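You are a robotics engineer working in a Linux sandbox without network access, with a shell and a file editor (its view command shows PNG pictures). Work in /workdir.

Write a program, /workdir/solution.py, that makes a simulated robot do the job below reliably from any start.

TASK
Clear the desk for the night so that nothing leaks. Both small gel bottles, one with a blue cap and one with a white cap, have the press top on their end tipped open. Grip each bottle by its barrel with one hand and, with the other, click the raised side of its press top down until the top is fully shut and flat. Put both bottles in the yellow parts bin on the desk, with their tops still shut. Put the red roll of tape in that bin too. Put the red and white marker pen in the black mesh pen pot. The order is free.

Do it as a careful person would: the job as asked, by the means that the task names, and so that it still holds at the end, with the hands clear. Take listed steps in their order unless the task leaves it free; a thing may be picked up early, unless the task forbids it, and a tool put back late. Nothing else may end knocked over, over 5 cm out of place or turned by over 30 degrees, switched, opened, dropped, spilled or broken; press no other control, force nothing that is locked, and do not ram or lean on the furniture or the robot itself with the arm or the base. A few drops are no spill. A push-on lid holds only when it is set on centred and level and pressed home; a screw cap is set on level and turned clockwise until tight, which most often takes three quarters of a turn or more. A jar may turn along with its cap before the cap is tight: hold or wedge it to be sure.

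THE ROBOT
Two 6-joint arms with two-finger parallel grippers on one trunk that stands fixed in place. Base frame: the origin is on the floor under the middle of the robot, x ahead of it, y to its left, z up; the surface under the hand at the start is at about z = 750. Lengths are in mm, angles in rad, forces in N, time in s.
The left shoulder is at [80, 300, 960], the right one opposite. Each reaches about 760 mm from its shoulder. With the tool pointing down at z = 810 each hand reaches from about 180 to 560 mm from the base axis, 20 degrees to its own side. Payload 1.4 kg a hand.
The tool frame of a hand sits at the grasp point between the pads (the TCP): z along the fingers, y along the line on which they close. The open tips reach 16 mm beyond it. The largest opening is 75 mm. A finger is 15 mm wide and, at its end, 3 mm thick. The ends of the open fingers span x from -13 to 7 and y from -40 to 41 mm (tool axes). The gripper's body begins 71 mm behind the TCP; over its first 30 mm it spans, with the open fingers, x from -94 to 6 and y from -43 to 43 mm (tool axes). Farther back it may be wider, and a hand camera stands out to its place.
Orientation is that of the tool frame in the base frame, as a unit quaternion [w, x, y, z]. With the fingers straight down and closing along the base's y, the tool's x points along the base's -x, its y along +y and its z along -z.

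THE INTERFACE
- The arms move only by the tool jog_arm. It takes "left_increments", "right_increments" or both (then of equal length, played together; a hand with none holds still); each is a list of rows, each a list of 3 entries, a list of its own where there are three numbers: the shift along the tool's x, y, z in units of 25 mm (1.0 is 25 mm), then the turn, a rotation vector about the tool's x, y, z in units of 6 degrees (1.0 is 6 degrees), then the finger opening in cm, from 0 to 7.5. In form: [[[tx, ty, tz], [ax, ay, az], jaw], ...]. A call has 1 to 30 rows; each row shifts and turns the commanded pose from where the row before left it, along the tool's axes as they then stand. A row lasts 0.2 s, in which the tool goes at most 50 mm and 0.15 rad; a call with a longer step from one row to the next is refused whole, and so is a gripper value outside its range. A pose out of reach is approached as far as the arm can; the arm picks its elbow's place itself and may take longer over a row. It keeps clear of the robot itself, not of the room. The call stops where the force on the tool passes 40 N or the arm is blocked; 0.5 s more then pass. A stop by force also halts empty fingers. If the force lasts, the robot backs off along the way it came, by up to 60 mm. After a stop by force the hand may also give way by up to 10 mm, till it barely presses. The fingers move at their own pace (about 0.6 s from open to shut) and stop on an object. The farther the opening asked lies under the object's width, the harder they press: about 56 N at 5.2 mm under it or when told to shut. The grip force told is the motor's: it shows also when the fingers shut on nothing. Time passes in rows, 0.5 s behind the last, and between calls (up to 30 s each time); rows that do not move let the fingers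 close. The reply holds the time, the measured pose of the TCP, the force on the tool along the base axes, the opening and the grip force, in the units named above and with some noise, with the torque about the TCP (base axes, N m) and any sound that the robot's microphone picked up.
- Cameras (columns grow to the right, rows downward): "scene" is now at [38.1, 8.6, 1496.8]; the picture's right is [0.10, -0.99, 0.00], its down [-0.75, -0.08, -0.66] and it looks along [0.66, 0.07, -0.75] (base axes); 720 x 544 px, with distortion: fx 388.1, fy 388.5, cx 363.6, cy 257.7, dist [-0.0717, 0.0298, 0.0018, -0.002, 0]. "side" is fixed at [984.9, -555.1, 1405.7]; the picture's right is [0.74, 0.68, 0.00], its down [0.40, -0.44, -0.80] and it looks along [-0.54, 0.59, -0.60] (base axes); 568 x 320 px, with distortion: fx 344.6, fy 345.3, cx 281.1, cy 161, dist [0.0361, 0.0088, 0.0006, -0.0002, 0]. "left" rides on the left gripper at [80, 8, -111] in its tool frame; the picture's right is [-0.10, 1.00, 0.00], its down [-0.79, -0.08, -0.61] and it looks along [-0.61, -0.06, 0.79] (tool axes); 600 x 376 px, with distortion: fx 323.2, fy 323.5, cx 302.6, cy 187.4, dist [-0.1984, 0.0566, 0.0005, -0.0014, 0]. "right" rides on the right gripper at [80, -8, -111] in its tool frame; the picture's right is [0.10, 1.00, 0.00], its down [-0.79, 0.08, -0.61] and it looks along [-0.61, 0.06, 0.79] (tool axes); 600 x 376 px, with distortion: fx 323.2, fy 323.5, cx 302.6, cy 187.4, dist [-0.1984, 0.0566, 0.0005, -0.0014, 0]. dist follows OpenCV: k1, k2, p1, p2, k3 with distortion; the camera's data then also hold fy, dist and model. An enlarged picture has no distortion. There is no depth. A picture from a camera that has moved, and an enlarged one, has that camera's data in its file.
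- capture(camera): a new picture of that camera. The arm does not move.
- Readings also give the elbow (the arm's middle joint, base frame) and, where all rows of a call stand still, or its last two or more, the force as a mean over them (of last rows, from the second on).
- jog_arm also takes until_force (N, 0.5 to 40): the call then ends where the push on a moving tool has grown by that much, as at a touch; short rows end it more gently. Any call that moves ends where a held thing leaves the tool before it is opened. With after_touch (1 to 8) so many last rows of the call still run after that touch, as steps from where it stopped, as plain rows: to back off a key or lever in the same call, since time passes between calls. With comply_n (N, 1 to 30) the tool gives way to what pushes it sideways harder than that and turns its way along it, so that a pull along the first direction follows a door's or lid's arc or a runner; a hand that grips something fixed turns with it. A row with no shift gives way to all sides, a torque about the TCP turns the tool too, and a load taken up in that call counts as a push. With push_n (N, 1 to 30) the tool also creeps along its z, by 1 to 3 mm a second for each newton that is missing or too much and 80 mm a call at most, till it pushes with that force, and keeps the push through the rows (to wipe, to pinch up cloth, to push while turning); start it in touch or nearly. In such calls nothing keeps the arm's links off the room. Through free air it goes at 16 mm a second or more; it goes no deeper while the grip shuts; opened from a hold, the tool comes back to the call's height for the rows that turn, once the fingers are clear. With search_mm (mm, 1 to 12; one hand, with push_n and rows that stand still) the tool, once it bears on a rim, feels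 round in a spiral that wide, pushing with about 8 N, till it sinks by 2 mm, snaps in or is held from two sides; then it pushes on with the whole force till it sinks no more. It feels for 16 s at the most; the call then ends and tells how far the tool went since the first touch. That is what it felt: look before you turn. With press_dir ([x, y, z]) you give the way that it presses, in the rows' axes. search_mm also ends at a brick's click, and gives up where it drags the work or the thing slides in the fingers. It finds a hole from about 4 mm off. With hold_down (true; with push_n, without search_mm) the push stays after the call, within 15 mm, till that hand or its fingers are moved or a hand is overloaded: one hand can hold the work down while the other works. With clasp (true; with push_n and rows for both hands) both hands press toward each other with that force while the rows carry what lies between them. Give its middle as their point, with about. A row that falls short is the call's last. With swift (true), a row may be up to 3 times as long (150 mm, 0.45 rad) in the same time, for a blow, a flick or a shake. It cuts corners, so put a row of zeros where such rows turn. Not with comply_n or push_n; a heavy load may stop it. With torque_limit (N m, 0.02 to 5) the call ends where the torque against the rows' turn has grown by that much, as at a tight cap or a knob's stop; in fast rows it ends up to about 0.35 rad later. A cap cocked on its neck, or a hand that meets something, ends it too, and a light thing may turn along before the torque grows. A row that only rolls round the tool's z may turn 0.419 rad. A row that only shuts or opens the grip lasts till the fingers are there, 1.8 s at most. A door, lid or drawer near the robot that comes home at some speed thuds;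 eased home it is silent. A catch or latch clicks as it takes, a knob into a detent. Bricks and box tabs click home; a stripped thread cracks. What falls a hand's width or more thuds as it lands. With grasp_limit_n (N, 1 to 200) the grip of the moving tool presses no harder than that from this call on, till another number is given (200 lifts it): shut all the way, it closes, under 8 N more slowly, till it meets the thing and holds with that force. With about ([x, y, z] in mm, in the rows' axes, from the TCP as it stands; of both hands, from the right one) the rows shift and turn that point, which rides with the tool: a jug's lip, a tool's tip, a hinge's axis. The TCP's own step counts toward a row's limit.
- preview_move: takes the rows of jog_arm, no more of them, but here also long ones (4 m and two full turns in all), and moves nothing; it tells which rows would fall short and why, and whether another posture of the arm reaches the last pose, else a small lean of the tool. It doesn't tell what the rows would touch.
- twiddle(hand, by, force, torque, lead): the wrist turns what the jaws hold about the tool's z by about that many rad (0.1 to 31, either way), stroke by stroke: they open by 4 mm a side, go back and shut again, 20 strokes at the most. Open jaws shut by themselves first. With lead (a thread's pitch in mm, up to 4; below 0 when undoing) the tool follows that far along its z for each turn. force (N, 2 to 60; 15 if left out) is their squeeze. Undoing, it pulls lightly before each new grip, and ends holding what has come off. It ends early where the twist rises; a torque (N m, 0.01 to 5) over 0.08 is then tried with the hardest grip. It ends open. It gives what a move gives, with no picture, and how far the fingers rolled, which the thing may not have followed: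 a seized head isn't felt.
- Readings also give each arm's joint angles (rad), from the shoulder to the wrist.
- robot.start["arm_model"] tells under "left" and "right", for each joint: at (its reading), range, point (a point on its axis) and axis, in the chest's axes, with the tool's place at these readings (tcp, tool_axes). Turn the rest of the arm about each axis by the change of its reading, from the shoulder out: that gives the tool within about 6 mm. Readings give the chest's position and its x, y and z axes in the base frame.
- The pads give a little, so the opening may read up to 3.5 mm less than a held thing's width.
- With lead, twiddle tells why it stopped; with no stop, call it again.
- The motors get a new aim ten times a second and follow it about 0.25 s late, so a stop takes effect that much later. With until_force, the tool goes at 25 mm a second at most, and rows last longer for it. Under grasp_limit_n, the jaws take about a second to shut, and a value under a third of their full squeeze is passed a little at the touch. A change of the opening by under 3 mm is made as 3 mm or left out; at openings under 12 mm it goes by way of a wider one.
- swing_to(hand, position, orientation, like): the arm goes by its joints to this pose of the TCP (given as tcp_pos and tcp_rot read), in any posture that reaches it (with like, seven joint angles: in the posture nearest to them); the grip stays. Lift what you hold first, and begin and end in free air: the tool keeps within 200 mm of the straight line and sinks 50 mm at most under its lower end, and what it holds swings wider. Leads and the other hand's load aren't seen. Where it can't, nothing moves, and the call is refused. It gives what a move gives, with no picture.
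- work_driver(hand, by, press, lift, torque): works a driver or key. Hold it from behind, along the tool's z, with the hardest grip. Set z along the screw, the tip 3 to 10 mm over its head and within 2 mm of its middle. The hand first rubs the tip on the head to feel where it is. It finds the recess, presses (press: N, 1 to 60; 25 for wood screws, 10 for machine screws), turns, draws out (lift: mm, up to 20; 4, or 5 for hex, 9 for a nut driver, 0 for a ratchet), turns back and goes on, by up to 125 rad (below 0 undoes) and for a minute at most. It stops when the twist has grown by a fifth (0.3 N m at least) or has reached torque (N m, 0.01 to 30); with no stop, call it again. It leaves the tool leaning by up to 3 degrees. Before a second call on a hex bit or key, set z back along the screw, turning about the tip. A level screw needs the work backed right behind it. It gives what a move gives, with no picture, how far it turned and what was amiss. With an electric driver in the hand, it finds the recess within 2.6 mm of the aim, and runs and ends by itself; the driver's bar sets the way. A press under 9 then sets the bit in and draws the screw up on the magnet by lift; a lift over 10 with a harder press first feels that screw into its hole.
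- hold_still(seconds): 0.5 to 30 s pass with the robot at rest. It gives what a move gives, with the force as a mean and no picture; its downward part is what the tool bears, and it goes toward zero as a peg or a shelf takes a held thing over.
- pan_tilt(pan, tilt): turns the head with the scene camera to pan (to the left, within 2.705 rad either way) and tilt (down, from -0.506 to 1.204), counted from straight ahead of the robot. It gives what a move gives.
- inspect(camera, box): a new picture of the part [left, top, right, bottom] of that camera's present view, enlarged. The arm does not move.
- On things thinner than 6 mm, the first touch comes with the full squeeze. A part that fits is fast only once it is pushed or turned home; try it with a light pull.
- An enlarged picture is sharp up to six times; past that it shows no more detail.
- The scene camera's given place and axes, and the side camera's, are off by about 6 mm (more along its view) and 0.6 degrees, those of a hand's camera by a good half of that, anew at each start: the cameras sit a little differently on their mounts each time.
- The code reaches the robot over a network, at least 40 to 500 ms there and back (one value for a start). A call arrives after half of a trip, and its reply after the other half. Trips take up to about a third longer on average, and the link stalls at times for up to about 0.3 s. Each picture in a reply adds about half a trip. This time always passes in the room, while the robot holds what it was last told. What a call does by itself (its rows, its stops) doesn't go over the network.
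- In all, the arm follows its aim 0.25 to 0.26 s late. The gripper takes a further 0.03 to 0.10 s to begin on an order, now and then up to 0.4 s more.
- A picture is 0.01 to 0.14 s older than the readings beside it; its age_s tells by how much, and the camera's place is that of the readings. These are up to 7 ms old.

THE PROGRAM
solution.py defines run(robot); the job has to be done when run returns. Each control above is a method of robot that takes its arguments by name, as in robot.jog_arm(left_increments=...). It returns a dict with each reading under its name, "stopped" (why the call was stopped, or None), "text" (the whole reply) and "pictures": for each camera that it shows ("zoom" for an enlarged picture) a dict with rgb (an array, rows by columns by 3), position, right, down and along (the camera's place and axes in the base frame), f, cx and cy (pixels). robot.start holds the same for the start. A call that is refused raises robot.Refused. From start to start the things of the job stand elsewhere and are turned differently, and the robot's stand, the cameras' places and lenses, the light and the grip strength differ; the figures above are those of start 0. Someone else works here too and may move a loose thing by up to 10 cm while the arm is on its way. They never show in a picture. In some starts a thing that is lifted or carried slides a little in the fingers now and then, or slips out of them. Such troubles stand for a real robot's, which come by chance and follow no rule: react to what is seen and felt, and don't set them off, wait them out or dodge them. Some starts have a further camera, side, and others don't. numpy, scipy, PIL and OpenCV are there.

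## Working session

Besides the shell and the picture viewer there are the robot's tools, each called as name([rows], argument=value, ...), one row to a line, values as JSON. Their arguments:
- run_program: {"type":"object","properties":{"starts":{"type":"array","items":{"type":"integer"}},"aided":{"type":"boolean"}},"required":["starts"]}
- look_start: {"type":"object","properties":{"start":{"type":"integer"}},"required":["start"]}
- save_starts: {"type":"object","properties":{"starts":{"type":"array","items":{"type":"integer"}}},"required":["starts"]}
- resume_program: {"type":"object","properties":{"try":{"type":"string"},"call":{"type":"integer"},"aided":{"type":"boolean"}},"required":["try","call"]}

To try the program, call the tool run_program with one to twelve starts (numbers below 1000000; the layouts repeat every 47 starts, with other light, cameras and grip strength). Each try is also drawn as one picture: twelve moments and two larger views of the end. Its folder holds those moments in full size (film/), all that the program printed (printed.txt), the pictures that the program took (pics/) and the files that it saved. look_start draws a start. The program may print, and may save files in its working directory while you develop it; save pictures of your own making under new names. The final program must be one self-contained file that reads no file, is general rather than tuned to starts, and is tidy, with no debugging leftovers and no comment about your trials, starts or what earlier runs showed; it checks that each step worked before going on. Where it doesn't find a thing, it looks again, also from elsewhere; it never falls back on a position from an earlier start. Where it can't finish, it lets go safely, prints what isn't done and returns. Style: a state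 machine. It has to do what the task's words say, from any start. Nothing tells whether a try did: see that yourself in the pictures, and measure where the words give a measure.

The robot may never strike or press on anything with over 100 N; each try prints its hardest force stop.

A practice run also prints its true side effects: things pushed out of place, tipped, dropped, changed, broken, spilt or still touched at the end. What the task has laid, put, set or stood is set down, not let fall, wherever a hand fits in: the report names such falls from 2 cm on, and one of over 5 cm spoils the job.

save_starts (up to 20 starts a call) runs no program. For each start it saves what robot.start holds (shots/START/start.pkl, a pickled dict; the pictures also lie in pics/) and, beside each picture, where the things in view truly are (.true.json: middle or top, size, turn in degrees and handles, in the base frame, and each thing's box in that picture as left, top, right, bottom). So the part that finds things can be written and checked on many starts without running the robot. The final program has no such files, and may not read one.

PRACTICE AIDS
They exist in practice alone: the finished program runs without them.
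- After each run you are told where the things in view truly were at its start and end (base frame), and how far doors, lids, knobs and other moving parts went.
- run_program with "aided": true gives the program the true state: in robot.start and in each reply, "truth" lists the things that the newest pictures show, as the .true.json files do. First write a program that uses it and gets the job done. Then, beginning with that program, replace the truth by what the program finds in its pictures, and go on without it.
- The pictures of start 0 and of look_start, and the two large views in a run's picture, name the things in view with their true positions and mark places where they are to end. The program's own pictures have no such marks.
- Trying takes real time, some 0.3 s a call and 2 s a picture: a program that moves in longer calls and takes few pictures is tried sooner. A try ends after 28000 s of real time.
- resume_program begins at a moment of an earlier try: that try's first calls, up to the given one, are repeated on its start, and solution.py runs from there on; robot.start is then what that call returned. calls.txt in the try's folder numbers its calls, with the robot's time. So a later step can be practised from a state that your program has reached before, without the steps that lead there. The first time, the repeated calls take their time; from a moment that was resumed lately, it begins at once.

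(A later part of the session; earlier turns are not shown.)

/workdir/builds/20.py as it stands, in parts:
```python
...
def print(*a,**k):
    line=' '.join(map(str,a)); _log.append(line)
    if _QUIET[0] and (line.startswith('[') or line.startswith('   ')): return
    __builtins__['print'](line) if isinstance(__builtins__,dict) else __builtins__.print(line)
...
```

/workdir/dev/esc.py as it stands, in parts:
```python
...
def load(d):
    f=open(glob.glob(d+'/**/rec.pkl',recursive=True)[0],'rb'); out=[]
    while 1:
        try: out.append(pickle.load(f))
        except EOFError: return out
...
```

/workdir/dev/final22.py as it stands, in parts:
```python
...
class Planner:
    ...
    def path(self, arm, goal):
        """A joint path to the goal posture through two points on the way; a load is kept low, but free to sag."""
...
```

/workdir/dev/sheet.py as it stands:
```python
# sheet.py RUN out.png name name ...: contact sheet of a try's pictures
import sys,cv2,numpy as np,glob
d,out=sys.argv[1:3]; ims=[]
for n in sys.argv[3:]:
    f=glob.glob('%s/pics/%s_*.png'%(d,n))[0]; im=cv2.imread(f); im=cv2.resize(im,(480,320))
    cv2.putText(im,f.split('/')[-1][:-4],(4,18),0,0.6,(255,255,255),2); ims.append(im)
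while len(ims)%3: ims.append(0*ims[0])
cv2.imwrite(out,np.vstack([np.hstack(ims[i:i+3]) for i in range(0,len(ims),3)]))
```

View /workdir/runs/051_start240/film.png

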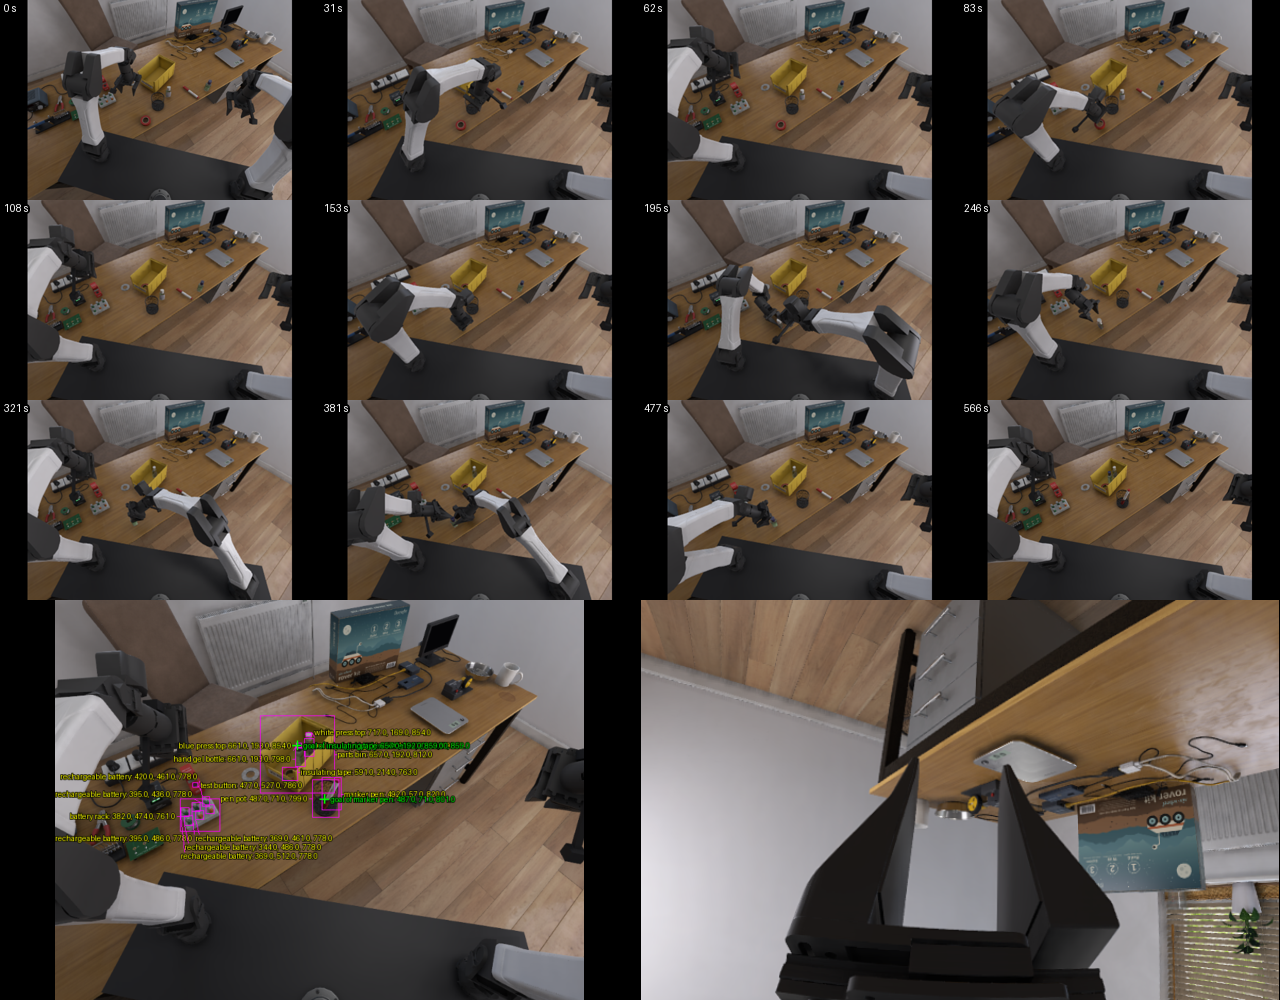

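View /workdir/runs/051_start202/film.png

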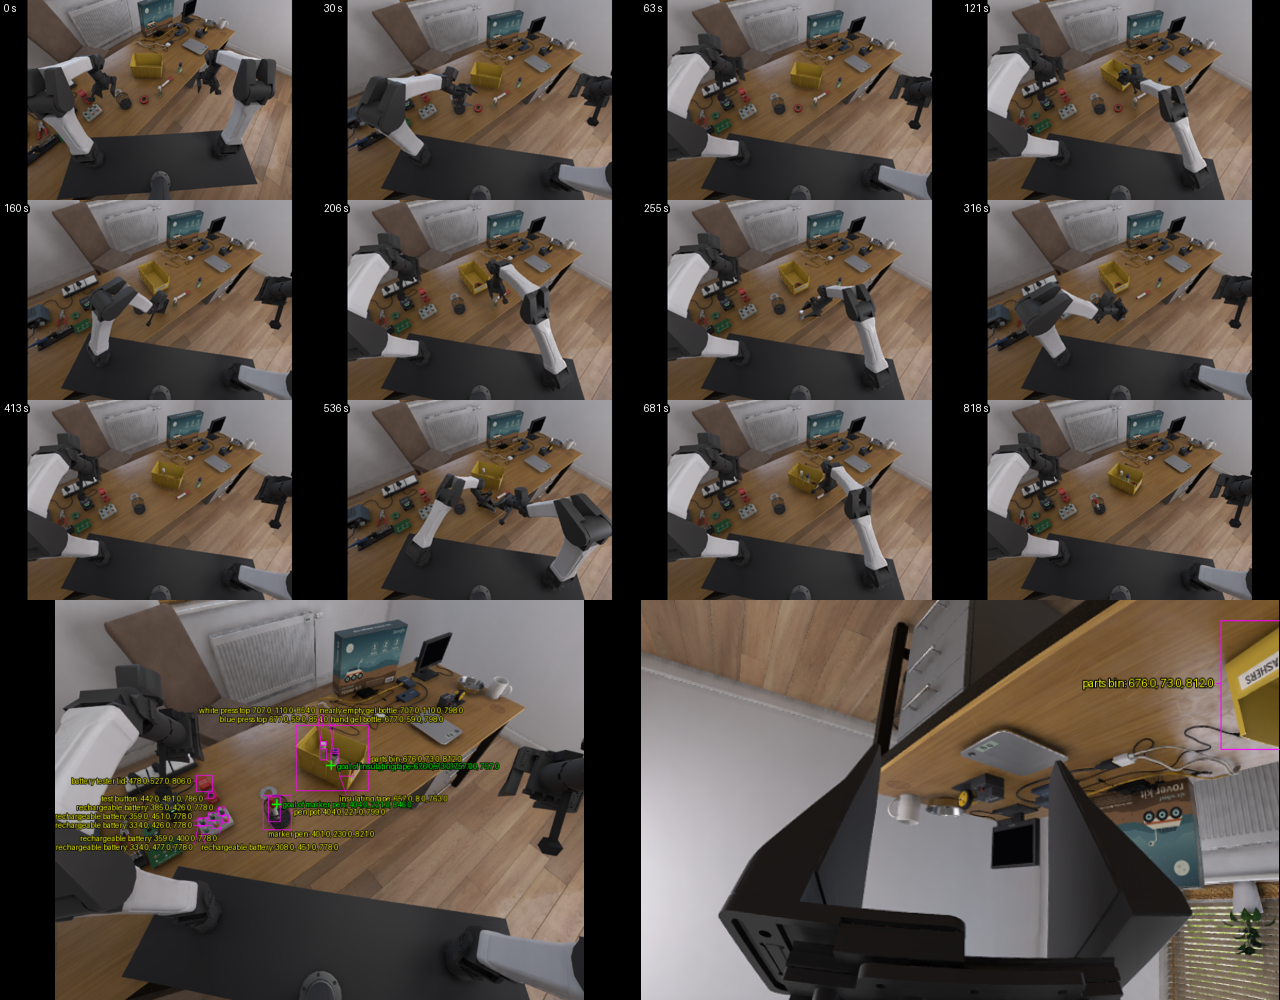

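run_program(starts=[203,204,205,206,207,208,209,211], aided=false)

```text
start 203: the program ran to its end; ended at 911 s after 586 calls; force stops 0; side effects: none; picture: runs/052_start203/film.png
truly, at the start (base frame, mm): hand gel bottle middle [721.0, -97.0, 794.0], turned -63.0 degrees; blue press top middle [720.0, -97.0, 850.0], turned to 20.0 degrees (shut 0.0, open 20.0); parts bin middle [795.0, 243.0, 812.0], turned -49.0 degrees; nearly empty gel bottle middle [519.0, 116.0, 794.0], turned -78.0 degrees; white press top middle [519.0, 116.0, 850.0], turned to 20.0 degrees (shut 0.0, open 20.0); insulating tape middle [416.0, 168.0, 759.0], turned 129.0 degrees; marker pen middle [591.0, 20.0, 759.0], turned -103.0 degrees; pen pot middle [686.0, 379.0, 799.0], turned 52.0 degrees; rechargeable battery middle [289.0, 400.0, 778.0], turned 140.0 degrees; rechargeable battery middle [314.0, 426.0, 778.0], turned 29.0 degrees; rechargeable battery middle [263.0, 426.0, 778.0], turned 103.0 degrees; rechargeable battery middle [288.0, 451.0, 778.0], turned -8.0 degrees; test button middle [371.0, 491.0, 786.0], slid to -0.0 (shut 0.0, open 2.0); battery rack middle [276.0, 438.0, 761.0], turned -45.0 degrees; white gel bottle cap middle [519.0, 116.0, 836.0], turned -78.0 degrees; battery tester lid middle [407.0, 527.0, 806.0], turned to -0.0 degrees (shut 0.0, open 125.0)
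truly, at the end (base frame, mm): hand gel bottle middle [849.0, 272.0, 798.0], turned 44.0 degrees; blue press top middle [849.0, 272.0, 854.0], turned to 0.0 degrees (shut 0.0, open 20.0); parts bin middle [796.0, 233.0, 812.0], turned -50.0 degrees; nearly empty gel bottle middle [794.0, 229.0, 798.0], turned 45.0 degrees; white press top middle [794.0, 229.0, 854.0], turned to 0.0 degrees (shut 0.0, open 20.0); insulating tape middle [747.0, 192.0, 763.0], turned 107.0 degrees; marker pen middle [701.0, 370.0, 820.0], turned 162.0 degrees; pen pot middle [686.0, 379.0, 799.0], turned 53.0 degrees; battery tester lid middle [407.0, 527.0, 806.0], turned to -0.0 degrees (shut 0.0, open 125.0); test button middle [371.0, 491.0, 786.0], slid to -0.0 (shut 0.0, open 2.0); rechargeable battery middle [314.0, 426.0, 778.0], turned 29.0 degrees; rechargeable battery middle [289.0, 400.0, 778.0], turned 140.0 degrees; rechargeable battery middle [288.0, 451.0, 778.0], turned -8.0 degrees; rechargeable battery middle [263.0, 426.0, 778.0], turned 103.0 degrees; battery tester middle [394.0, 514.0, 779.0], turned -45.0 degrees; rechargeable battery middle [263.0, 477.0, 778.0], turned -45.0 degrees
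truly, parts that move: blue press top turns from 0 (shut) to 20 (open) degrees: 20 at the start, -0 to 20 on the way, 0 at the end; white press top turns from 0 (shut) to 20 (open) degrees: 20 at the start, -0 to 20 on the way, 0 at the end; test button slides from 0 (shut) to 2 (open) mm: -0 at the start, -0 to -0 on the way, -0 at the end; battery tester lid turns from 0 (shut) to 125 (open) degrees: -0 at the start, -0 to -0 on the way, -0 at the end
trouble: the left hand does not hold the marker

start 204: the program ran to its end; ended at 864 s after 442 calls; force stops 0; side effects: none; picture: runs/052_start204/film.png
truly, at the start (base frame, mm): hand gel bottle middle [431.0, -203.0, 794.0], turned 95.0 degrees; blue press top middle [431.0, -203.0, 850.0], turned to 20.0 degrees (shut 0.0, open 20.0); parts bin middle [803.0, -111.0, 812.0], turned -82.0 degrees; nearly empty gel bottle middle [410.0, 93.0, 794.0], turned 116.0 degrees; white press top middle [410.0, 93.0, 850.0], turned to 20.0 degrees (shut 0.0, open 20.0); insulating tape middle [418.0, 224.0, 759.0], turned -73.0 degrees; marker pen middle [361.0, 7.0, 759.0], turned 8.0 degrees; pen pot middle [516.0, 16.0, 799.0], turned 46.0 degrees; gel bottle cap middle [431.0, -203.0, 836.0], turned 95.0 degrees; rechargeable battery middle [487.0, 379.0, 778.0], turned 95.0 degrees; rechargeable battery middle [487.0, 415.0, 778.0], turned 58.0 degrees; rechargeable battery middle [523.0, 379.0, 778.0], turned -16.0 degrees; battery rack middle [505.0, 415.0, 761.0], turned -90.0 degrees; rechargeable battery middle [523.0, 415.0, 778.0], turned -53.0 degrees; rechargeable battery middle [487.0, 451.0, 778.0], turned 21.0 degrees; white gel bottle cap middle [410.0, 93.0, 836.0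], turned 116.0 degrees
truly, at the end (base frame, mm): hand gel bottle middle [787.0, -108.0, 798.0], turned 8.0 degrees; blue press top middle [787.0, -108.0, 854.0], turned to 0.0 degrees (shut 0.0, open 20.0); parts bin middle [795.0, -105.0, 812.0], turned -85.0 degrees; nearly empty gel bottle middle [712.0, -143.0, 798.0], turned 159.0 degrees; white press top middle [712.0, -143.0, 854.0], turned to 0.0 degrees (shut 0.0, open 20.0); insulating tape middle [733.0, -89.0, 763.0], turned -91.0 degrees; marker pen middle [515.0, 17.0, 821.0], turned 4.0 degrees; pen pot middle [516.0, 16.0, 799.0], turned 46.0 degrees; rechargeable battery middle [487.0, 379.0, 778.0], turned 95.0 degrees; rechargeable battery middle [487.0, 415.0, 778.0], turned 58.0 degrees; rechargeable battery middle [487.0, 451.0, 778.0], turned 21.0 degrees; rechargeable battery middle [523.0, 379.0, 778.0], turned -16.0 degrees; rechargeable battery middle [523.0, 415.0, 778.0], turned -53.0 degrees; rechargeable battery middle [523.0, 451.0, 778.0], turned -90.0 degrees; battery rack middle [505.0, 415.0, 761.0], turned -90.0 degrees; test button middle [610.0, 385.0, 786.0], slid to -0.0 (shut 0.0, open 2.0)
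truly, parts that move: blue press top turns from 0 (shut) to 20 (open) degrees: 20 at the start, -0 to 20 on the way, 0 at the end; white press top turns from 0 (shut) to 20 (open) degrees: 20 at the start, -0 to 20 on the way, 0 at the end; test button slides from 0 (shut) to 2 (open) mm: -0 at the start, -0 to -0 on the way, -0 at the end; front thumb screw turns from 0 (shut) to 720 (open) degrees: 0 at the start, 0 to 0 on the way, 0 at the end; back thumb screw turns from 0 (shut) to 720 (open) degrees: 0 at the start, 0 to 0 on the way, 0 at the end
trouble: the white bottle slid in the left hand
trouble: the white bottle slid in the right hand

start 205: the program ran to its end; ended at 1187 s after 591 calls; force stops 0; side effects: parts bin was pushed out of place; picture: runs/052_start205/film.png
truly, at the start (base frame, mm): hand gel bottle middle [614.0, -90.0, 794.0], turned 10.0 degrees; blue press top middle [615.0, -90.0, 850.0], turned to 20.0 degrees (shut 0.0, open 20.0); parts bin middle [781.0, 158.0, 812.0], turned 133.0 degrees; nearly empty gel bottle middle [553.0, 174.0, 794.0], turned -91.0 degrees; white press top middle [553.0, 174.0, 850.0], turned to 20.0 degrees (shut 0.0, open 20.0); insulating tape middle [496.0, 79.0, 759.0], turned -98.0 degrees; marker pen middle [718.0, -23.0, 759.0], turned -23.0 degrees; pen pot middle [593.0, 293.0, 799.0], turned 149.0 degrees; rechargeable battery middle [430.0, 400.0, 778.0], turned 140.0 degrees; rechargeable battery middle [404.0, 426.0, 778.0], turned 103.0 degrees; rechargeable battery middle [455.0, 426.0, 778.0], turned 29.0 degrees; rechargeable battery middle [379.0, 451.0, 778.0], turned 66.0 degrees; battery rack middle [417.0, 438.0, 761.0], turned -45.0 degrees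; rechargeable battery middle [430.0, 451.0, 778.0], turned -8.0 degrees; rechargeable battery middle [404.0, 477.0, 778.0], turned -45.0 degrees; white gel bottle cap middle [553.0, 174.0, 836.0], turned -91.0 degrees
truly, at the end (base frame, mm): hand gel bottle middle [765.0, 187.0, 798.0], turned -174.0 degrees; blue press top middle [765.0, 187.0, 854.0], turned to 0.0 degrees (shut 0.0, open 20.0); parts bin middle [757.0, 198.0, 812.0], turned 76.0 degrees; nearly empty gel bottle middle [729.0, 204.0, 817.0], turned -23.0 degrees; white press top middle [729.0, 204.0, 873.0], turned to 0.0 degrees (shut 0.0, open 20.0); insulating tape middle [717.0, 196.0, 763.0], turned -50.0 degrees; marker pen middle [592.0, 296.0, 821.0], turned -67.0 degrees; pen pot middle [593.0, 292.0, 799.0], turned 149.0 degrees; rechargeable battery middle [404.0, 426.0, 778.0], turned 103.0 degrees; rechargeable battery middle [430.0, 400.0, 778.0], turned 140.0 degrees; rechargeable battery middle [379.0, 451.0, 778.0], turned 66.0 degrees; rechargeable battery middle [430.0, 451.0, 778.0], turned -8.0 degrees; rechargeable battery middle [455.0, 426.0, 778.0], turned 29.0 degrees; rechargeable battery middle [404.0, 477.0, 778.0], turned -45.0 degrees; battery rack middle [417.0, 438.0, 761.0], turned -45.0 degrees; test button middle [513.0, 491.0, 786.0], slid to -0.0 (shut 0.0, open 2.0)
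truly, parts that move: blue press top turns from 0 (shut) to 20 (open) degrees: 20 at the start, -0 to 20 on the way, 0 at the end; white press top turns from 0 (shut) to 20 (open) degrees: 20 at the start, -0 to 20 on the way, 0 at the end; test button slides from 0 (shut) to 2 (open) mm: -0 at the start, -0 to -0 on the way, -0 at the end; battery tester lid turns from 0 (shut) to 125 (open) degrees: -0 at the start, -0 to -0 on the way, -0 at the end
trouble: the right hand did not get to the bin
trouble: the left arm was stopped: something is in its way
trouble: the left arm was stopped: something is in its way
not done: put the bin back

start 206: the program ran to its end; ended at 631 s after 367 calls; force stops 0; side effects: none; picture: runs/052_start206/film.png
truly, at the start (base frame, mm): hand gel bottle middle [317.0, -174.0, 794.0], turned -20.0 degrees; blue press top middle [317.0, -174.0, 850.0], turned to 20.0 degrees (shut 0.0, open 20.0); parts bin middle [758.0, -132.0, 812.0], turned -67.0 degrees; nearly empty gel bottle middle [336.0, 80.0, 794.0], turned -135.0 degrees; white press top middle [336.0, 80.0, 850.0], turned to 20.0 degrees (shut 0.0, open 20.0); insulating tape middle [458.0, 184.0, 759.0], turned 144.0 degrees; marker pen middle [452.0, -229.0, 759.0], turned -74.0 degrees; pen pot middle [602.0, 62.0, 799.0], turned 87.0 degrees; gel bottle cap middle [317.0, -174.0, 836.0], turned -20.0 degrees; rechargeable battery middle [537.0, 329.0, 778.0], turned 95.0 degrees; rechargeable battery middle [537.0, 365.0, 778.0], turned 58.0 degrees; rechargeable battery middle [537.0, 401.0, 778.0], turned 21.0 degrees; rechargeable battery middle [573.0, 329.0, 778.0], turned -16.0 degrees; battery rack middle [555.0, 365.0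, 761.0], turned -90.0 degrees; rechargeable battery middle [573.0, 365.0, 778.0], turned -53.0 degrees; rechargeable battery middle [573.0, 401.0, 778.0], turned -90.0 degrees
truly, at the end (base frame, mm): hand gel bottle middle [765.0, -132.0, 798.0], turned 38.0 degrees; blue press top middle [765.0, -132.0, 854.0], turned to 0.0 degrees (shut 0.0, open 20.0); parts bin middle [755.0, -138.0, 812.0], turned -69.0 degrees; nearly empty gel bottle middle [828.0, -110.0, 798.0], turned -157.0 degrees; white press top middle [828.0, -110.0, 854.0], turned to 0.0 degrees (shut 0.0, open 20.0); insulating tape middle [703.0, -145.0, 763.0], turned 149.0 degrees; marker pen middle [601.0, 59.0, 821.0], turned 50.0 degrees; pen pot middle [602.0, 62.0, 799.0], turned 87.0 degrees; rechargeable battery middle [537.0, 401.0, 778.0], turned 21.0 degrees; rechargeable battery middle [537.0, 365.0, 778.0], turned 58.0 degrees; rechargeable battery middle [537.0, 329.0, 778.0], turned 95.0 degrees; rechargeable battery middle [573.0, 401.0, 778.0], turned -90.0 degrees; rechargeable battery middle [573.0, 365.0, 778.0], turned -53.0 degrees; battery rack middle [555.0, 365.0, 761.0], turned -90.0 degrees; rechargeable battery middle [573.0, 329.0, 778.0], turned -16.0 degrees; circuit board middle [555.0, 545.0, 757.0], turned -90.0 degrees
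truly, parts that move: blue press top turns from 0 (shut) to 20 (open) degrees: 20 at the start, -0 to 20 on the way, 0 at the end; white press top turns from 0 (shut) to 20 (open) degrees: 20 at the start, -0 to 20 on the way, 0 at the end; test button slides from 0 (shut) to 2 (open) mm: -0 at the start, -0 to -0 on the way, -0 at the end; battery tester lid turns from 0 (shut) to 125 (open) degrees: -0 at the start, -0 to -0 on the way, -0 at the end
trouble: the right arm was stopped: stopped in row 5 (right hand): the held thing left the tool; the commanded pose is now the measured one

start 207: the program ran to its end; ended at 838 s after 515 calls; force stops 0; side effects: none; picture: runs/052_start207/film.png
truly, at the start (base frame, mm): hand gel bottle middle [676.0, -65.0, 794.0], turned 139.0 degrees; blue press top middle [676.0, -65.0, 850.0], turned to 20.0 degrees (shut 0.0, open 20.0); parts bin middle [808.0, 345.0, 812.0], turned 178.0 degrees; nearly empty gel bottle middle [542.0, 58.0, 794.0], turned 49.0 degrees; white press top middle [542.0, 58.0, 850.0], turned to 20.0 degrees (shut 0.0, open 20.0); insulating tape middle [334.0, 206.0, 759.0], turned 167.0 degrees; marker pen middle [646.0, 24.0, 759.0], turned -125.0 degrees; pen pot middle [592.0, 238.0, 799.0], turned -112.0 degrees; rechargeable battery middle [324.0, 436.0, 778.0], turned 140.0 degrees; rechargeable battery middle [349.0, 461.0, 778.0], turned 29.0 degrees; rechargeable battery middle [298.0, 461.0, 778.0], turned 103.0 degrees; rechargeable battery middle [324.0, 486.0, 778.0], turned -8.0 degrees; battery rack middle [311.0, 474.0, 761.0], turned -45.0 degrees; test button middle [407.0, 527.0, 786.0], slid to -0.0 (shut 0.0, open 2.0); rechargeable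 battery middle [273.0, 486.0, 778.0], turned 66.0 degrees; rechargeable battery middle [298.0, 512.0, 778.0], turned -45.0 degrees
truly, at the end (base frame, mm): hand gel bottle middle [806.0, 353.0, 798.0], turned -30.0 degrees; blue press top middle [806.0, 353.0, 854.0], turned to 0.0 degrees (shut 0.0, open 20.0); parts bin middle [802.0, 348.0, 812.0], turned 178.0 degrees; nearly empty gel bottle middle [807.0, 272.0, 798.0], turned 111.0 degrees; white press top middle [807.0, 272.0, 854.0], turned to 0.0 degrees (shut 0.0, open 20.0); insulating tape middle [820.0, 416.0, 763.0], turned -179.0 degrees; marker pen middle [657.0, 272.0, 820.0], turned 133.0 degrees; pen pot middle [645.0, 285.0, 799.0], turned -112.0 degrees; rechargeable battery middle [324.0, 436.0, 778.0], turned 140.0 degrees; rechargeable battery middle [349.0, 461.0, 778.0], turned 29.0 degrees; rechargeable battery middle [298.0, 461.0, 778.0], turned 103.0 degrees; rechargeable battery middle [324.0, 486.0, 778.0], turned -8.0 degrees; test button middle [407.0, 527.0, 786.0], slid to -0.0 (shut 0.0, open 2.0); battery tester lid middle [443.0, 563.0, 806.0], turned to -0.0 degrees (shut 0.0, open 125.0); rechargeable battery middle [273.0, 486.0, 778.0], turned 66.0 degrees; rechargeable battery middle [298.0, 512.0, 778.0], turned -45.0 degrees
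truly, parts that move: blue press top turns from 0 (shut) to 20 (open) degrees: 20 at the start, -0 to 20 on the way, 0 at the end; white press top turns from 0 (shut) to 20 (open) degrees: 20 at the start, -0 to 20 on the way, 0 at the end; test button slides from 0 (shut) to 2 (open) mm: -0 at the start, -0 to -0 on the way, -0 at the end; battery tester lid turns from 0 (shut) to 125 (open) degrees: -0 at the start, -0 to -0 on the way, -0 at the end

start 208: the program ran to its end; ended at 802 s after 455 calls; force stops 0; side effects: none; picture: runs/052_start208/film.png
truly, at the start (base frame, mm): hand gel bottle middle [634.0, -199.0, 794.0], turned -10.0 degrees; blue press top middle [634.0, -200.0, 850.0], turned to 20.0 degrees (shut 0.0, open 20.0); parts bin middle [798.0, 247.0, 812.0], turned -52.0 degrees; nearly empty gel bottle middle [404.0, 16.0, 794.0], turned 58.0 degrees; white press top middle [405.0, 15.0, 850.0], turned to 20.0 degrees (shut 0.0, open 20.0); insulating tape middle [386.0, 153.0, 759.0], turned 18.0 degrees; marker pen middle [629.0, -92.0, 759.0], turned 24.0 degrees; pen pot middle [601.0, 315.0, 799.0], turned 128.0 degrees; rechargeable battery middle [314.0, 355.0, 778.0], turned 29.0 degrees; rechargeable battery middle [289.0, 330.0, 778.0], turned 140.0 degrees; test button middle [371.0, 421.0, 786.0], slid to -0.0 (shut 0.0, open 2.0); rechargeable battery middle [288.0, 380.0, 778.0], turned -8.0 degrees; battery tester lid middle [407.0, 457.0, 806.0], turned to -0.0 degrees (shut 0.0, open 125.0); rechargeable battery middle [263.0, 355.0, 778.0], turned 103.0 degrees; battery tester middle [394.0, 443.0, 779.0], turned -45.0 degrees; battery rack middle [276.0, 368.0, 761.0], turned -45.0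 degrees
truly, at the end (base frame, mm): hand gel bottle middle [810.0, 235.0, 798.0], turned -139.0 degrees; blue press top middle [810.0, 235.0, 854.0], turned to 0.0 degrees (shut 0.0, open 20.0); parts bin middle [793.0, 232.0, 812.0], turned -58.0 degrees; nearly empty gel bottle middle [865.0, 271.0, 798.0], turned -166.0 degrees; white press top middle [865.0, 271.0, 854.0], turned to 0.0 degrees (shut 0.0, open 20.0); insulating tape middle [751.0, 202.0, 763.0], turned 70.0 degrees; marker pen middle [614.0, 327.0, 820.0], turned 41.0 degrees; pen pot middle [601.0, 315.0, 799.0], turned 128.0 degrees; battery tester lid middle [407.0, 457.0, 806.0], turned to -0.0 degrees (shut 0.0, open 125.0); test button middle [371.0, 421.0, 786.0], slid to -0.0 (shut 0.0, open 2.0); rechargeable battery middle [314.0, 355.0, 778.0], turned 29.0 degrees; battery tester middle [394.0, 443.0, 779.0], turned -45.0 degrees; rechargeable battery middle [288.0, 380.0, 778.0], turned -8.0 degrees; battery charger lid middle [309.0, 542.0, 807.0], turned to -0.0 degrees (shut 0.0, open 125.0); rechargeable battery middle [289.0, 330.0, 778.0], turned 140.0 degrees; rechargeable battery middle [263.0, 406.0, 778.0], turned -45.0 degrees
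truly, parts that move: blue press top turns from 0 (shut) to 20 (open) degrees: 20 at the start, -0 to 20 on the way, 0 at the end; white press top turns from 0 (shut) to 20 (open) degrees: 20 at the start, -0 to 20 on the way, 0 at the end; test button slides from 0 (shut) to 2 (open) mm: -0 at the start, -0 to -0 on the way, -0 at the end; battery tester lid turns from 0 (shut) to 125 (open) degrees: -0 at the start, -0 to -0 on the way, -0 at the end; battery charger lid turns from 0 (shut) to 125 (open) degrees: -0 at the start, -0 to -0 on the way, -0 at the end

start 209: the program ran to its end; ended at 928 s after 547 calls; force stops 0; side effects: none; picture: runs/052_start209/film.png
truly, at the start (base frame, mm): hand gel bottle middle [542.0, -157.0, 794.0], turned -33.0 degrees; blue press top middle [542.0, -157.0, 850.0], turned to 20.0 degrees (shut 0.0, open 20.0); parts bin middle [786.0, 138.0, 812.0], turned -38.0 degrees; nearly empty gel bottle middle [313.0, 121.0, 794.0], turned 88.0 degrees; white press top middle [313.0, 121.0, 850.0], turned to 20.0 degrees (shut 0.0, open 20.0); insulating tape middle [207.0, 269.0, 759.0], turned -51.0 degrees; marker pen middle [605.0, -63.0, 759.0], turned 136.0 degrees; pen pot middle [392.0, 276.0, 799.0], turned -159.0 degrees; rechargeable battery middle [359.0, 400.0, 778.0], turned 140.0 degrees; rechargeable battery middle [385.0, 426.0, 778.0], turned 29.0 degrees; rechargeable battery middle [334.0, 426.0, 778.0], turned 103.0 degrees; rechargeable battery middle [359.0, 451.0, 778.0], turned -8.0 degrees; battery rack middle [346.0, 438.0, 761.0], turned -45.0 degrees; white gel bottle cap middle [313.0, 121.0, 836.0], turned 88.0 degrees; rechargeable battery middle [308.0,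 451.0, 778.0], turned 66.0 degrees; gel bottle cap middle [542.0, -157.0, 836.0], turned -33.0 degrees
truly, at the end (base frame, mm): hand gel bottle middle [825.0, 181.0, 798.0], turned -119.0 degrees; blue press top middle [825.0, 181.0, 854.0], turned to 0.0 degrees (shut 0.0, open 20.0); parts bin middle [779.0, 130.0, 812.0], turned -44.0 degrees; nearly empty gel bottle middle [793.0, 132.0, 798.0], turned 44.0 degrees; white press top middle [793.0, 132.0, 854.0], turned to 0.0 degrees (shut 0.0, open 20.0); insulating tape middle [733.0, 90.0, 763.0], turned 103.0 degrees; marker pen middle [390.0, 279.0, 821.0], turned -72.0 degrees; pen pot middle [392.0, 276.0, 799.0], turned -159.0 degrees; rechargeable battery middle [359.0, 400.0, 778.0], turned 140.0 degrees; rechargeable battery middle [385.0, 426.0, 778.0], turned 29.0 degrees; rechargeable battery middle [334.0, 426.0, 778.0], turned 103.0 degrees; rechargeable battery middle [359.0, 451.0, 778.0], turned -8.0 degrees; rechargeable battery middle [308.0, 451.0, 778.0], turned 66.0 degrees; rechargeable battery middle [334.0, 477.0, 778.0], turned -45.0 degrees; test button middle [442.0, 491.0, 786.0], slid to -0.0 (shut 0.0, open 2.0); battery tester lid middle [478.0, 527.0, 806.0], turned to -0.0 degrees (shut 0.0, open 125.0)
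truly, parts that move: blue press top turns from 0 (shut) to 20 (open) degrees: 20 at the start, -0 to 20 on the way, 0 at the end; white press top turns from 0 (shut) to 20 (open) degrees: 20 at the start, -0 to 20 on the way, 0 at the end; test button slides from 0 (shut) to 2 (open) mm: -0 at the start, -0 to -0 on the way, -0 at the end; battery tester lid turns from 0 (shut) to 125 (open) degrees: -0 at the start, -0 to -0 on the way, -0 at the end

start 211: the program ran to its end; ended at 905 s after 487 calls; force stops 0; side effects: none; picture: runs/052_start211/film.png
truly, at the start (base frame, mm): hand gel bottle middle [692.0, -3.0, 794.0], turned -94.0 degrees; blue press top middle [691.0, -3.0, 850.0], turned to 20.0 degrees (shut 0.0, open 20.0); parts bin middle [808.0, 187.0, 812.0], turned -41.0 degrees; nearly empty gel bottle middle [375.0, 84.0, 794.0], turned -106.0 degrees; white press top middle [375.0, 84.0, 850.0], turned to 20.0 degrees (shut 0.0, open 20.0); insulating tape middle [339.0, 310.0, 759.0], turned 44.0 degrees; marker pen middle [523.0, 58.0, 759.0], turned -28.0 degrees; pen pot middle [578.0, 235.0, 799.0], turned -84.0 degrees; rechargeable battery middle [430.0, 400.0, 778.0], turned 140.0 degrees; rechargeable battery middle [404.0, 426.0, 778.0], turned 103.0 degrees; rechargeable battery middle [455.0, 426.0, 778.0], turned 29.0 degrees; rechargeable battery middle [379.0, 451.0, 778.0], turned 66.0 degrees; battery rack middle [417.0, 438.0, 761.0], turned -45.0 degrees; rechargeable battery middle [430.0, 451.0, 778.0], turned -8.0 degrees; rechargeable battery middle [404.0, 477.0, 778.0], turned -45.0 degrees; white gel bottle cap middle [375.0, 84.0, 836.0], turned -106.0 degrees
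truly, at the end (base frame, mm): hand gel bottle middle [805.0, 161.0, 798.0], turned 166.0 degrees; blue press top middle [805.0, 161.0, 854.0], turned to 0.0 degrees (shut 0.0, open 20.0); parts bin middle [803.0, 161.0, 812.0], turned -55.0 degrees; nearly empty gel bottle middle [726.0, 136.0, 798.0], turned -110.0 degrees; white press top middle [726.0, 136.0, 854.0], turned to 0.0 degrees (shut 0.0, open 20.0); insulating tape middle [791.0, 117.0, 763.0], turned 5.0 degrees; marker pen middle [575.0, 231.0, 821.0], turned 37.0 degrees; pen pot middle [580.0, 236.0, 799.0], turned -84.0 degrees; rechargeable battery middle [404.0, 426.0, 778.0], turned 103.0 degrees; rechargeable battery middle [379.0, 451.0, 778.0], turned 66.0 degrees; rechargeable battery middle [430.0, 400.0, 778.0], turned 140.0 degrees; rechargeable battery middle [430.0, 451.0, 778.0], turned -8.0 degrees; rechargeable battery middle [404.0, 477.0, 778.0], turned -45.0 degrees; rechargeable battery middle [455.0, 426.0, 778.0], turned 29.0 degrees; battery rack middle [417.0, 438.0, 761.0], turned -45.0 degrees; test button middle [513.0, 491.0, 786.0], slid to -0.0 (shut 0.0, open 2.0)
truly, parts that move: blue press top turns from 0 (shut) to 20 (open) degrees: 20 at the start, -0 to 20 on the way, 0 at the end; white press top turns from 0 (shut) to 20 (open) degrees: 20 at the start, -0 to 20 on the way, 0 at the end; test button slides from 0 (shut) to 2 (open) mm: -0 at the start, -0 to -0 on the way, -0 at the end; battery tester lid turns from 0 (shut) to 125 (open) degrees: -0 at the start, -0 to -0 on the way, -0 at the end
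```

View /workdir/runs/052_start205/film.png

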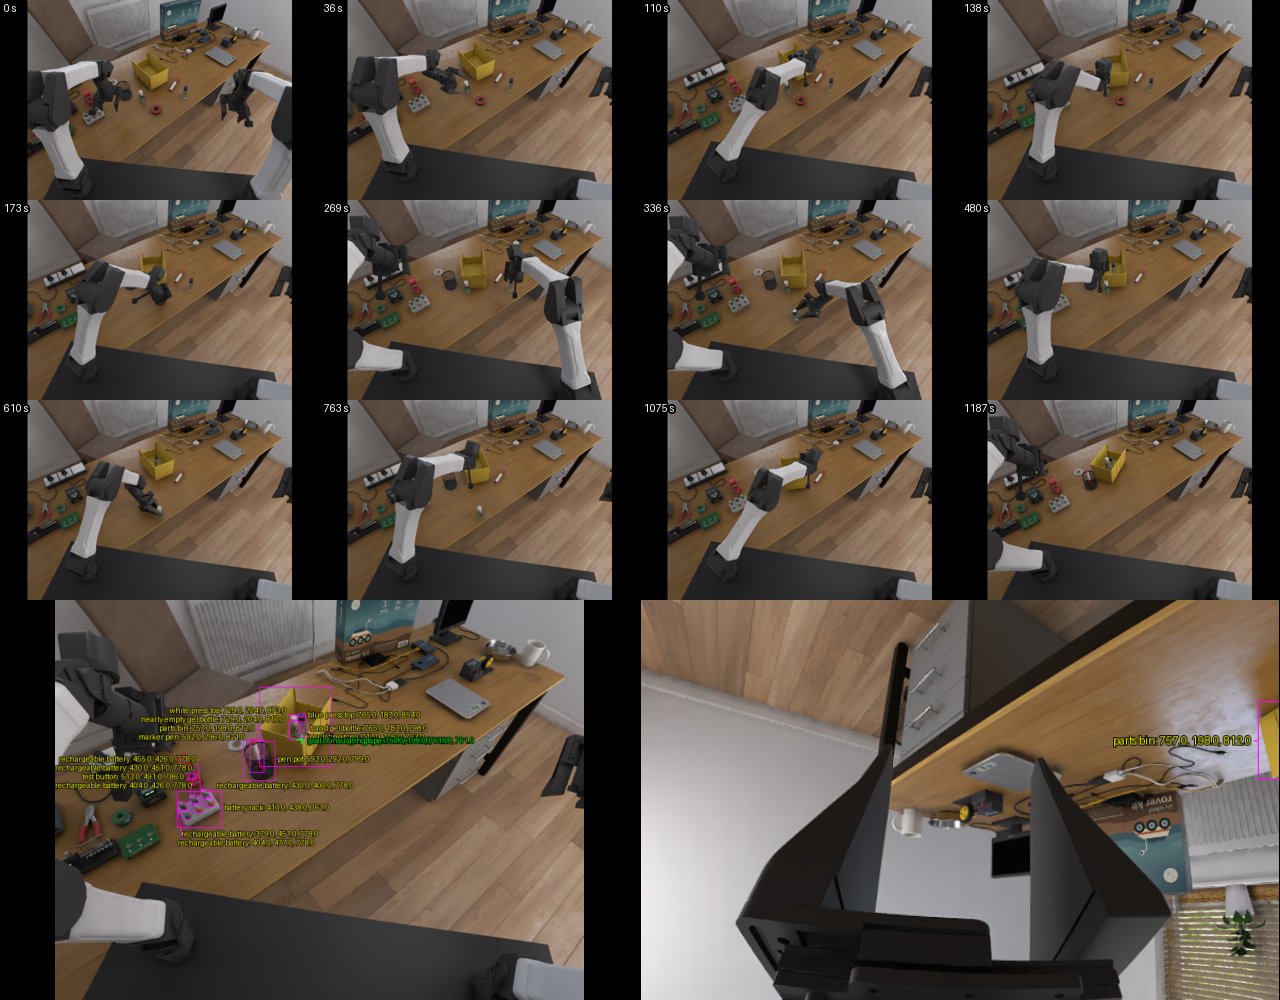

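```bash
cd /workdir
cat > dev/piclist.py <<'EOF'
import glob,os,json,sys
d=sys.argv[1]
calls=[l.split() for l in open(d+'/calls.txt') if l[0].isdigit()]
shots=[c for c in calls if c[3] in('capture','inspect')]
fs=[f for f in sorted(glob.glob(d+'/pics/*.png'),key=lambda p:int(os.path.basename(p).split('_')[0])) if '/000_' not in f]
print(' | '.join('%s c%s t%d %s'%(os.path.basename(f)[:-4],c[0],float(c[1]),'H' if (p:=json.load(open(f[:-3]+'json')))['position'][2]>1400 else [int(x) for x in p['position']]) for f,c in zip(fs,shots)))
EOF
python3 dev/piclist.py runs/052_start205
```

```text
002_scene c2 t2 H | 010_zoom c9 t12 H | 014_left c12 t27 [508, 90, 1085] | 019_left c16 t40 [447, 245, 1095] | 026_right c21 t57 [478, -59, 1055] | 030_right c24 t67 [300, 163, 995] | 034_zoom c27 t76 H | 038_left c30 t105 [558, 68, 862] | 039_zoom c31 t106 H | 078_zoom c64 t153 H | 083_left c67 t166 [422, 210, 878] | 099_left c81 t187 [495, 133, 997] | 116_left c97 t206 [498, 132, 972] | 120_zoom c100 t213 H | 121_zoom c101 t215 H | 122_zoom c102 t216 H | 123_zoom c103 t218 H | 124_zoom c104 t219 H | 125_zoom c105 t221 H | 129_left c108 t229 [575, 312, 1054] | 135_left c113 t244 [632, 227, 1078] | 138_zoom c116 t252 H | 142_right c119 t270 [459, -97, 919] | 158_right c134 t295 [452, -2, 906] | 168_right c143 t305 [451, -3, 910] | 175_zoom c149 t318 H | 178_right c152 t331 [402, 14, 967] | 192_zoom c165 t352 [256, 148, 953] | 218_zoom c189 t387 H | 222_left c192 t399 [273, 245, 838] | 233_left c203 t418 [550, 119, 962] | 234_zoom c204 t419 H | 254_left c223 t441 [552, 119, 943] | 258_zoom c226 t448 H | 259_zoom c227 t450 H | 263_left c230 t481 [483, 195, 879] | 264_zoom c231 t482 H | 296_zoom c262 t526 H | 300_left c265 t549 [551, 317, 933] | 312_left c277 t566 [450, 187, 920] | 322_left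 c286 t577 [448, 187, 914] | 328_zoom c292 t587 H | 331_left c295 t599 [424, 135, 986] | 343_zoom c306 t617 [305, -1, 965] | 371_zoom c333 t656 H | 375_left c336 t687 [555, 74, 857] | 376_zoom c337 t688 H | 402_zoom c362 t724 H | 405_left c365 t759 [498, 142, 902] | 406_zoom c366 t760 H | 429_zoom c388 t791 H | 433_right c391 t828 [516, 13, 864] | 434_zoom c392 t829 H | 456_zoom c414 t861 H | 457_zoom c415 t863 H | 461_left c418 t874 [465, 213, 901] | 472_left c429 t893 [491, 127, 999] | 501_zoom c457 t930 H | 504_left c460 t940 [489, 127, 1003] | 535_zoom c490 t980 H | 538_left c493 t989 [489, 123, 1003] | 560_left c515 t1015 [489, 124, 990] | 564_zoom c518 t1021 H | 567_left c521 t1058 [558, 51, 887] | 568_zoom c522 t1059 H | 602_zoom c555 t1105 H | 606_left c558 t1133 [521, 82, 808] | 622_left c574 t1160 [560, 308, 1147] | 636_left c588 t1178 [562, 305, 1115] | 639_zoom c591 t1186 H
```

```bash
cd /workdir && python3 dev/sheet.py runs/052_start205 view/s1.png 034 078 258 296 371 402 429 456 472 501 535 560 564 567 602 639
```

```text
(no output)
```

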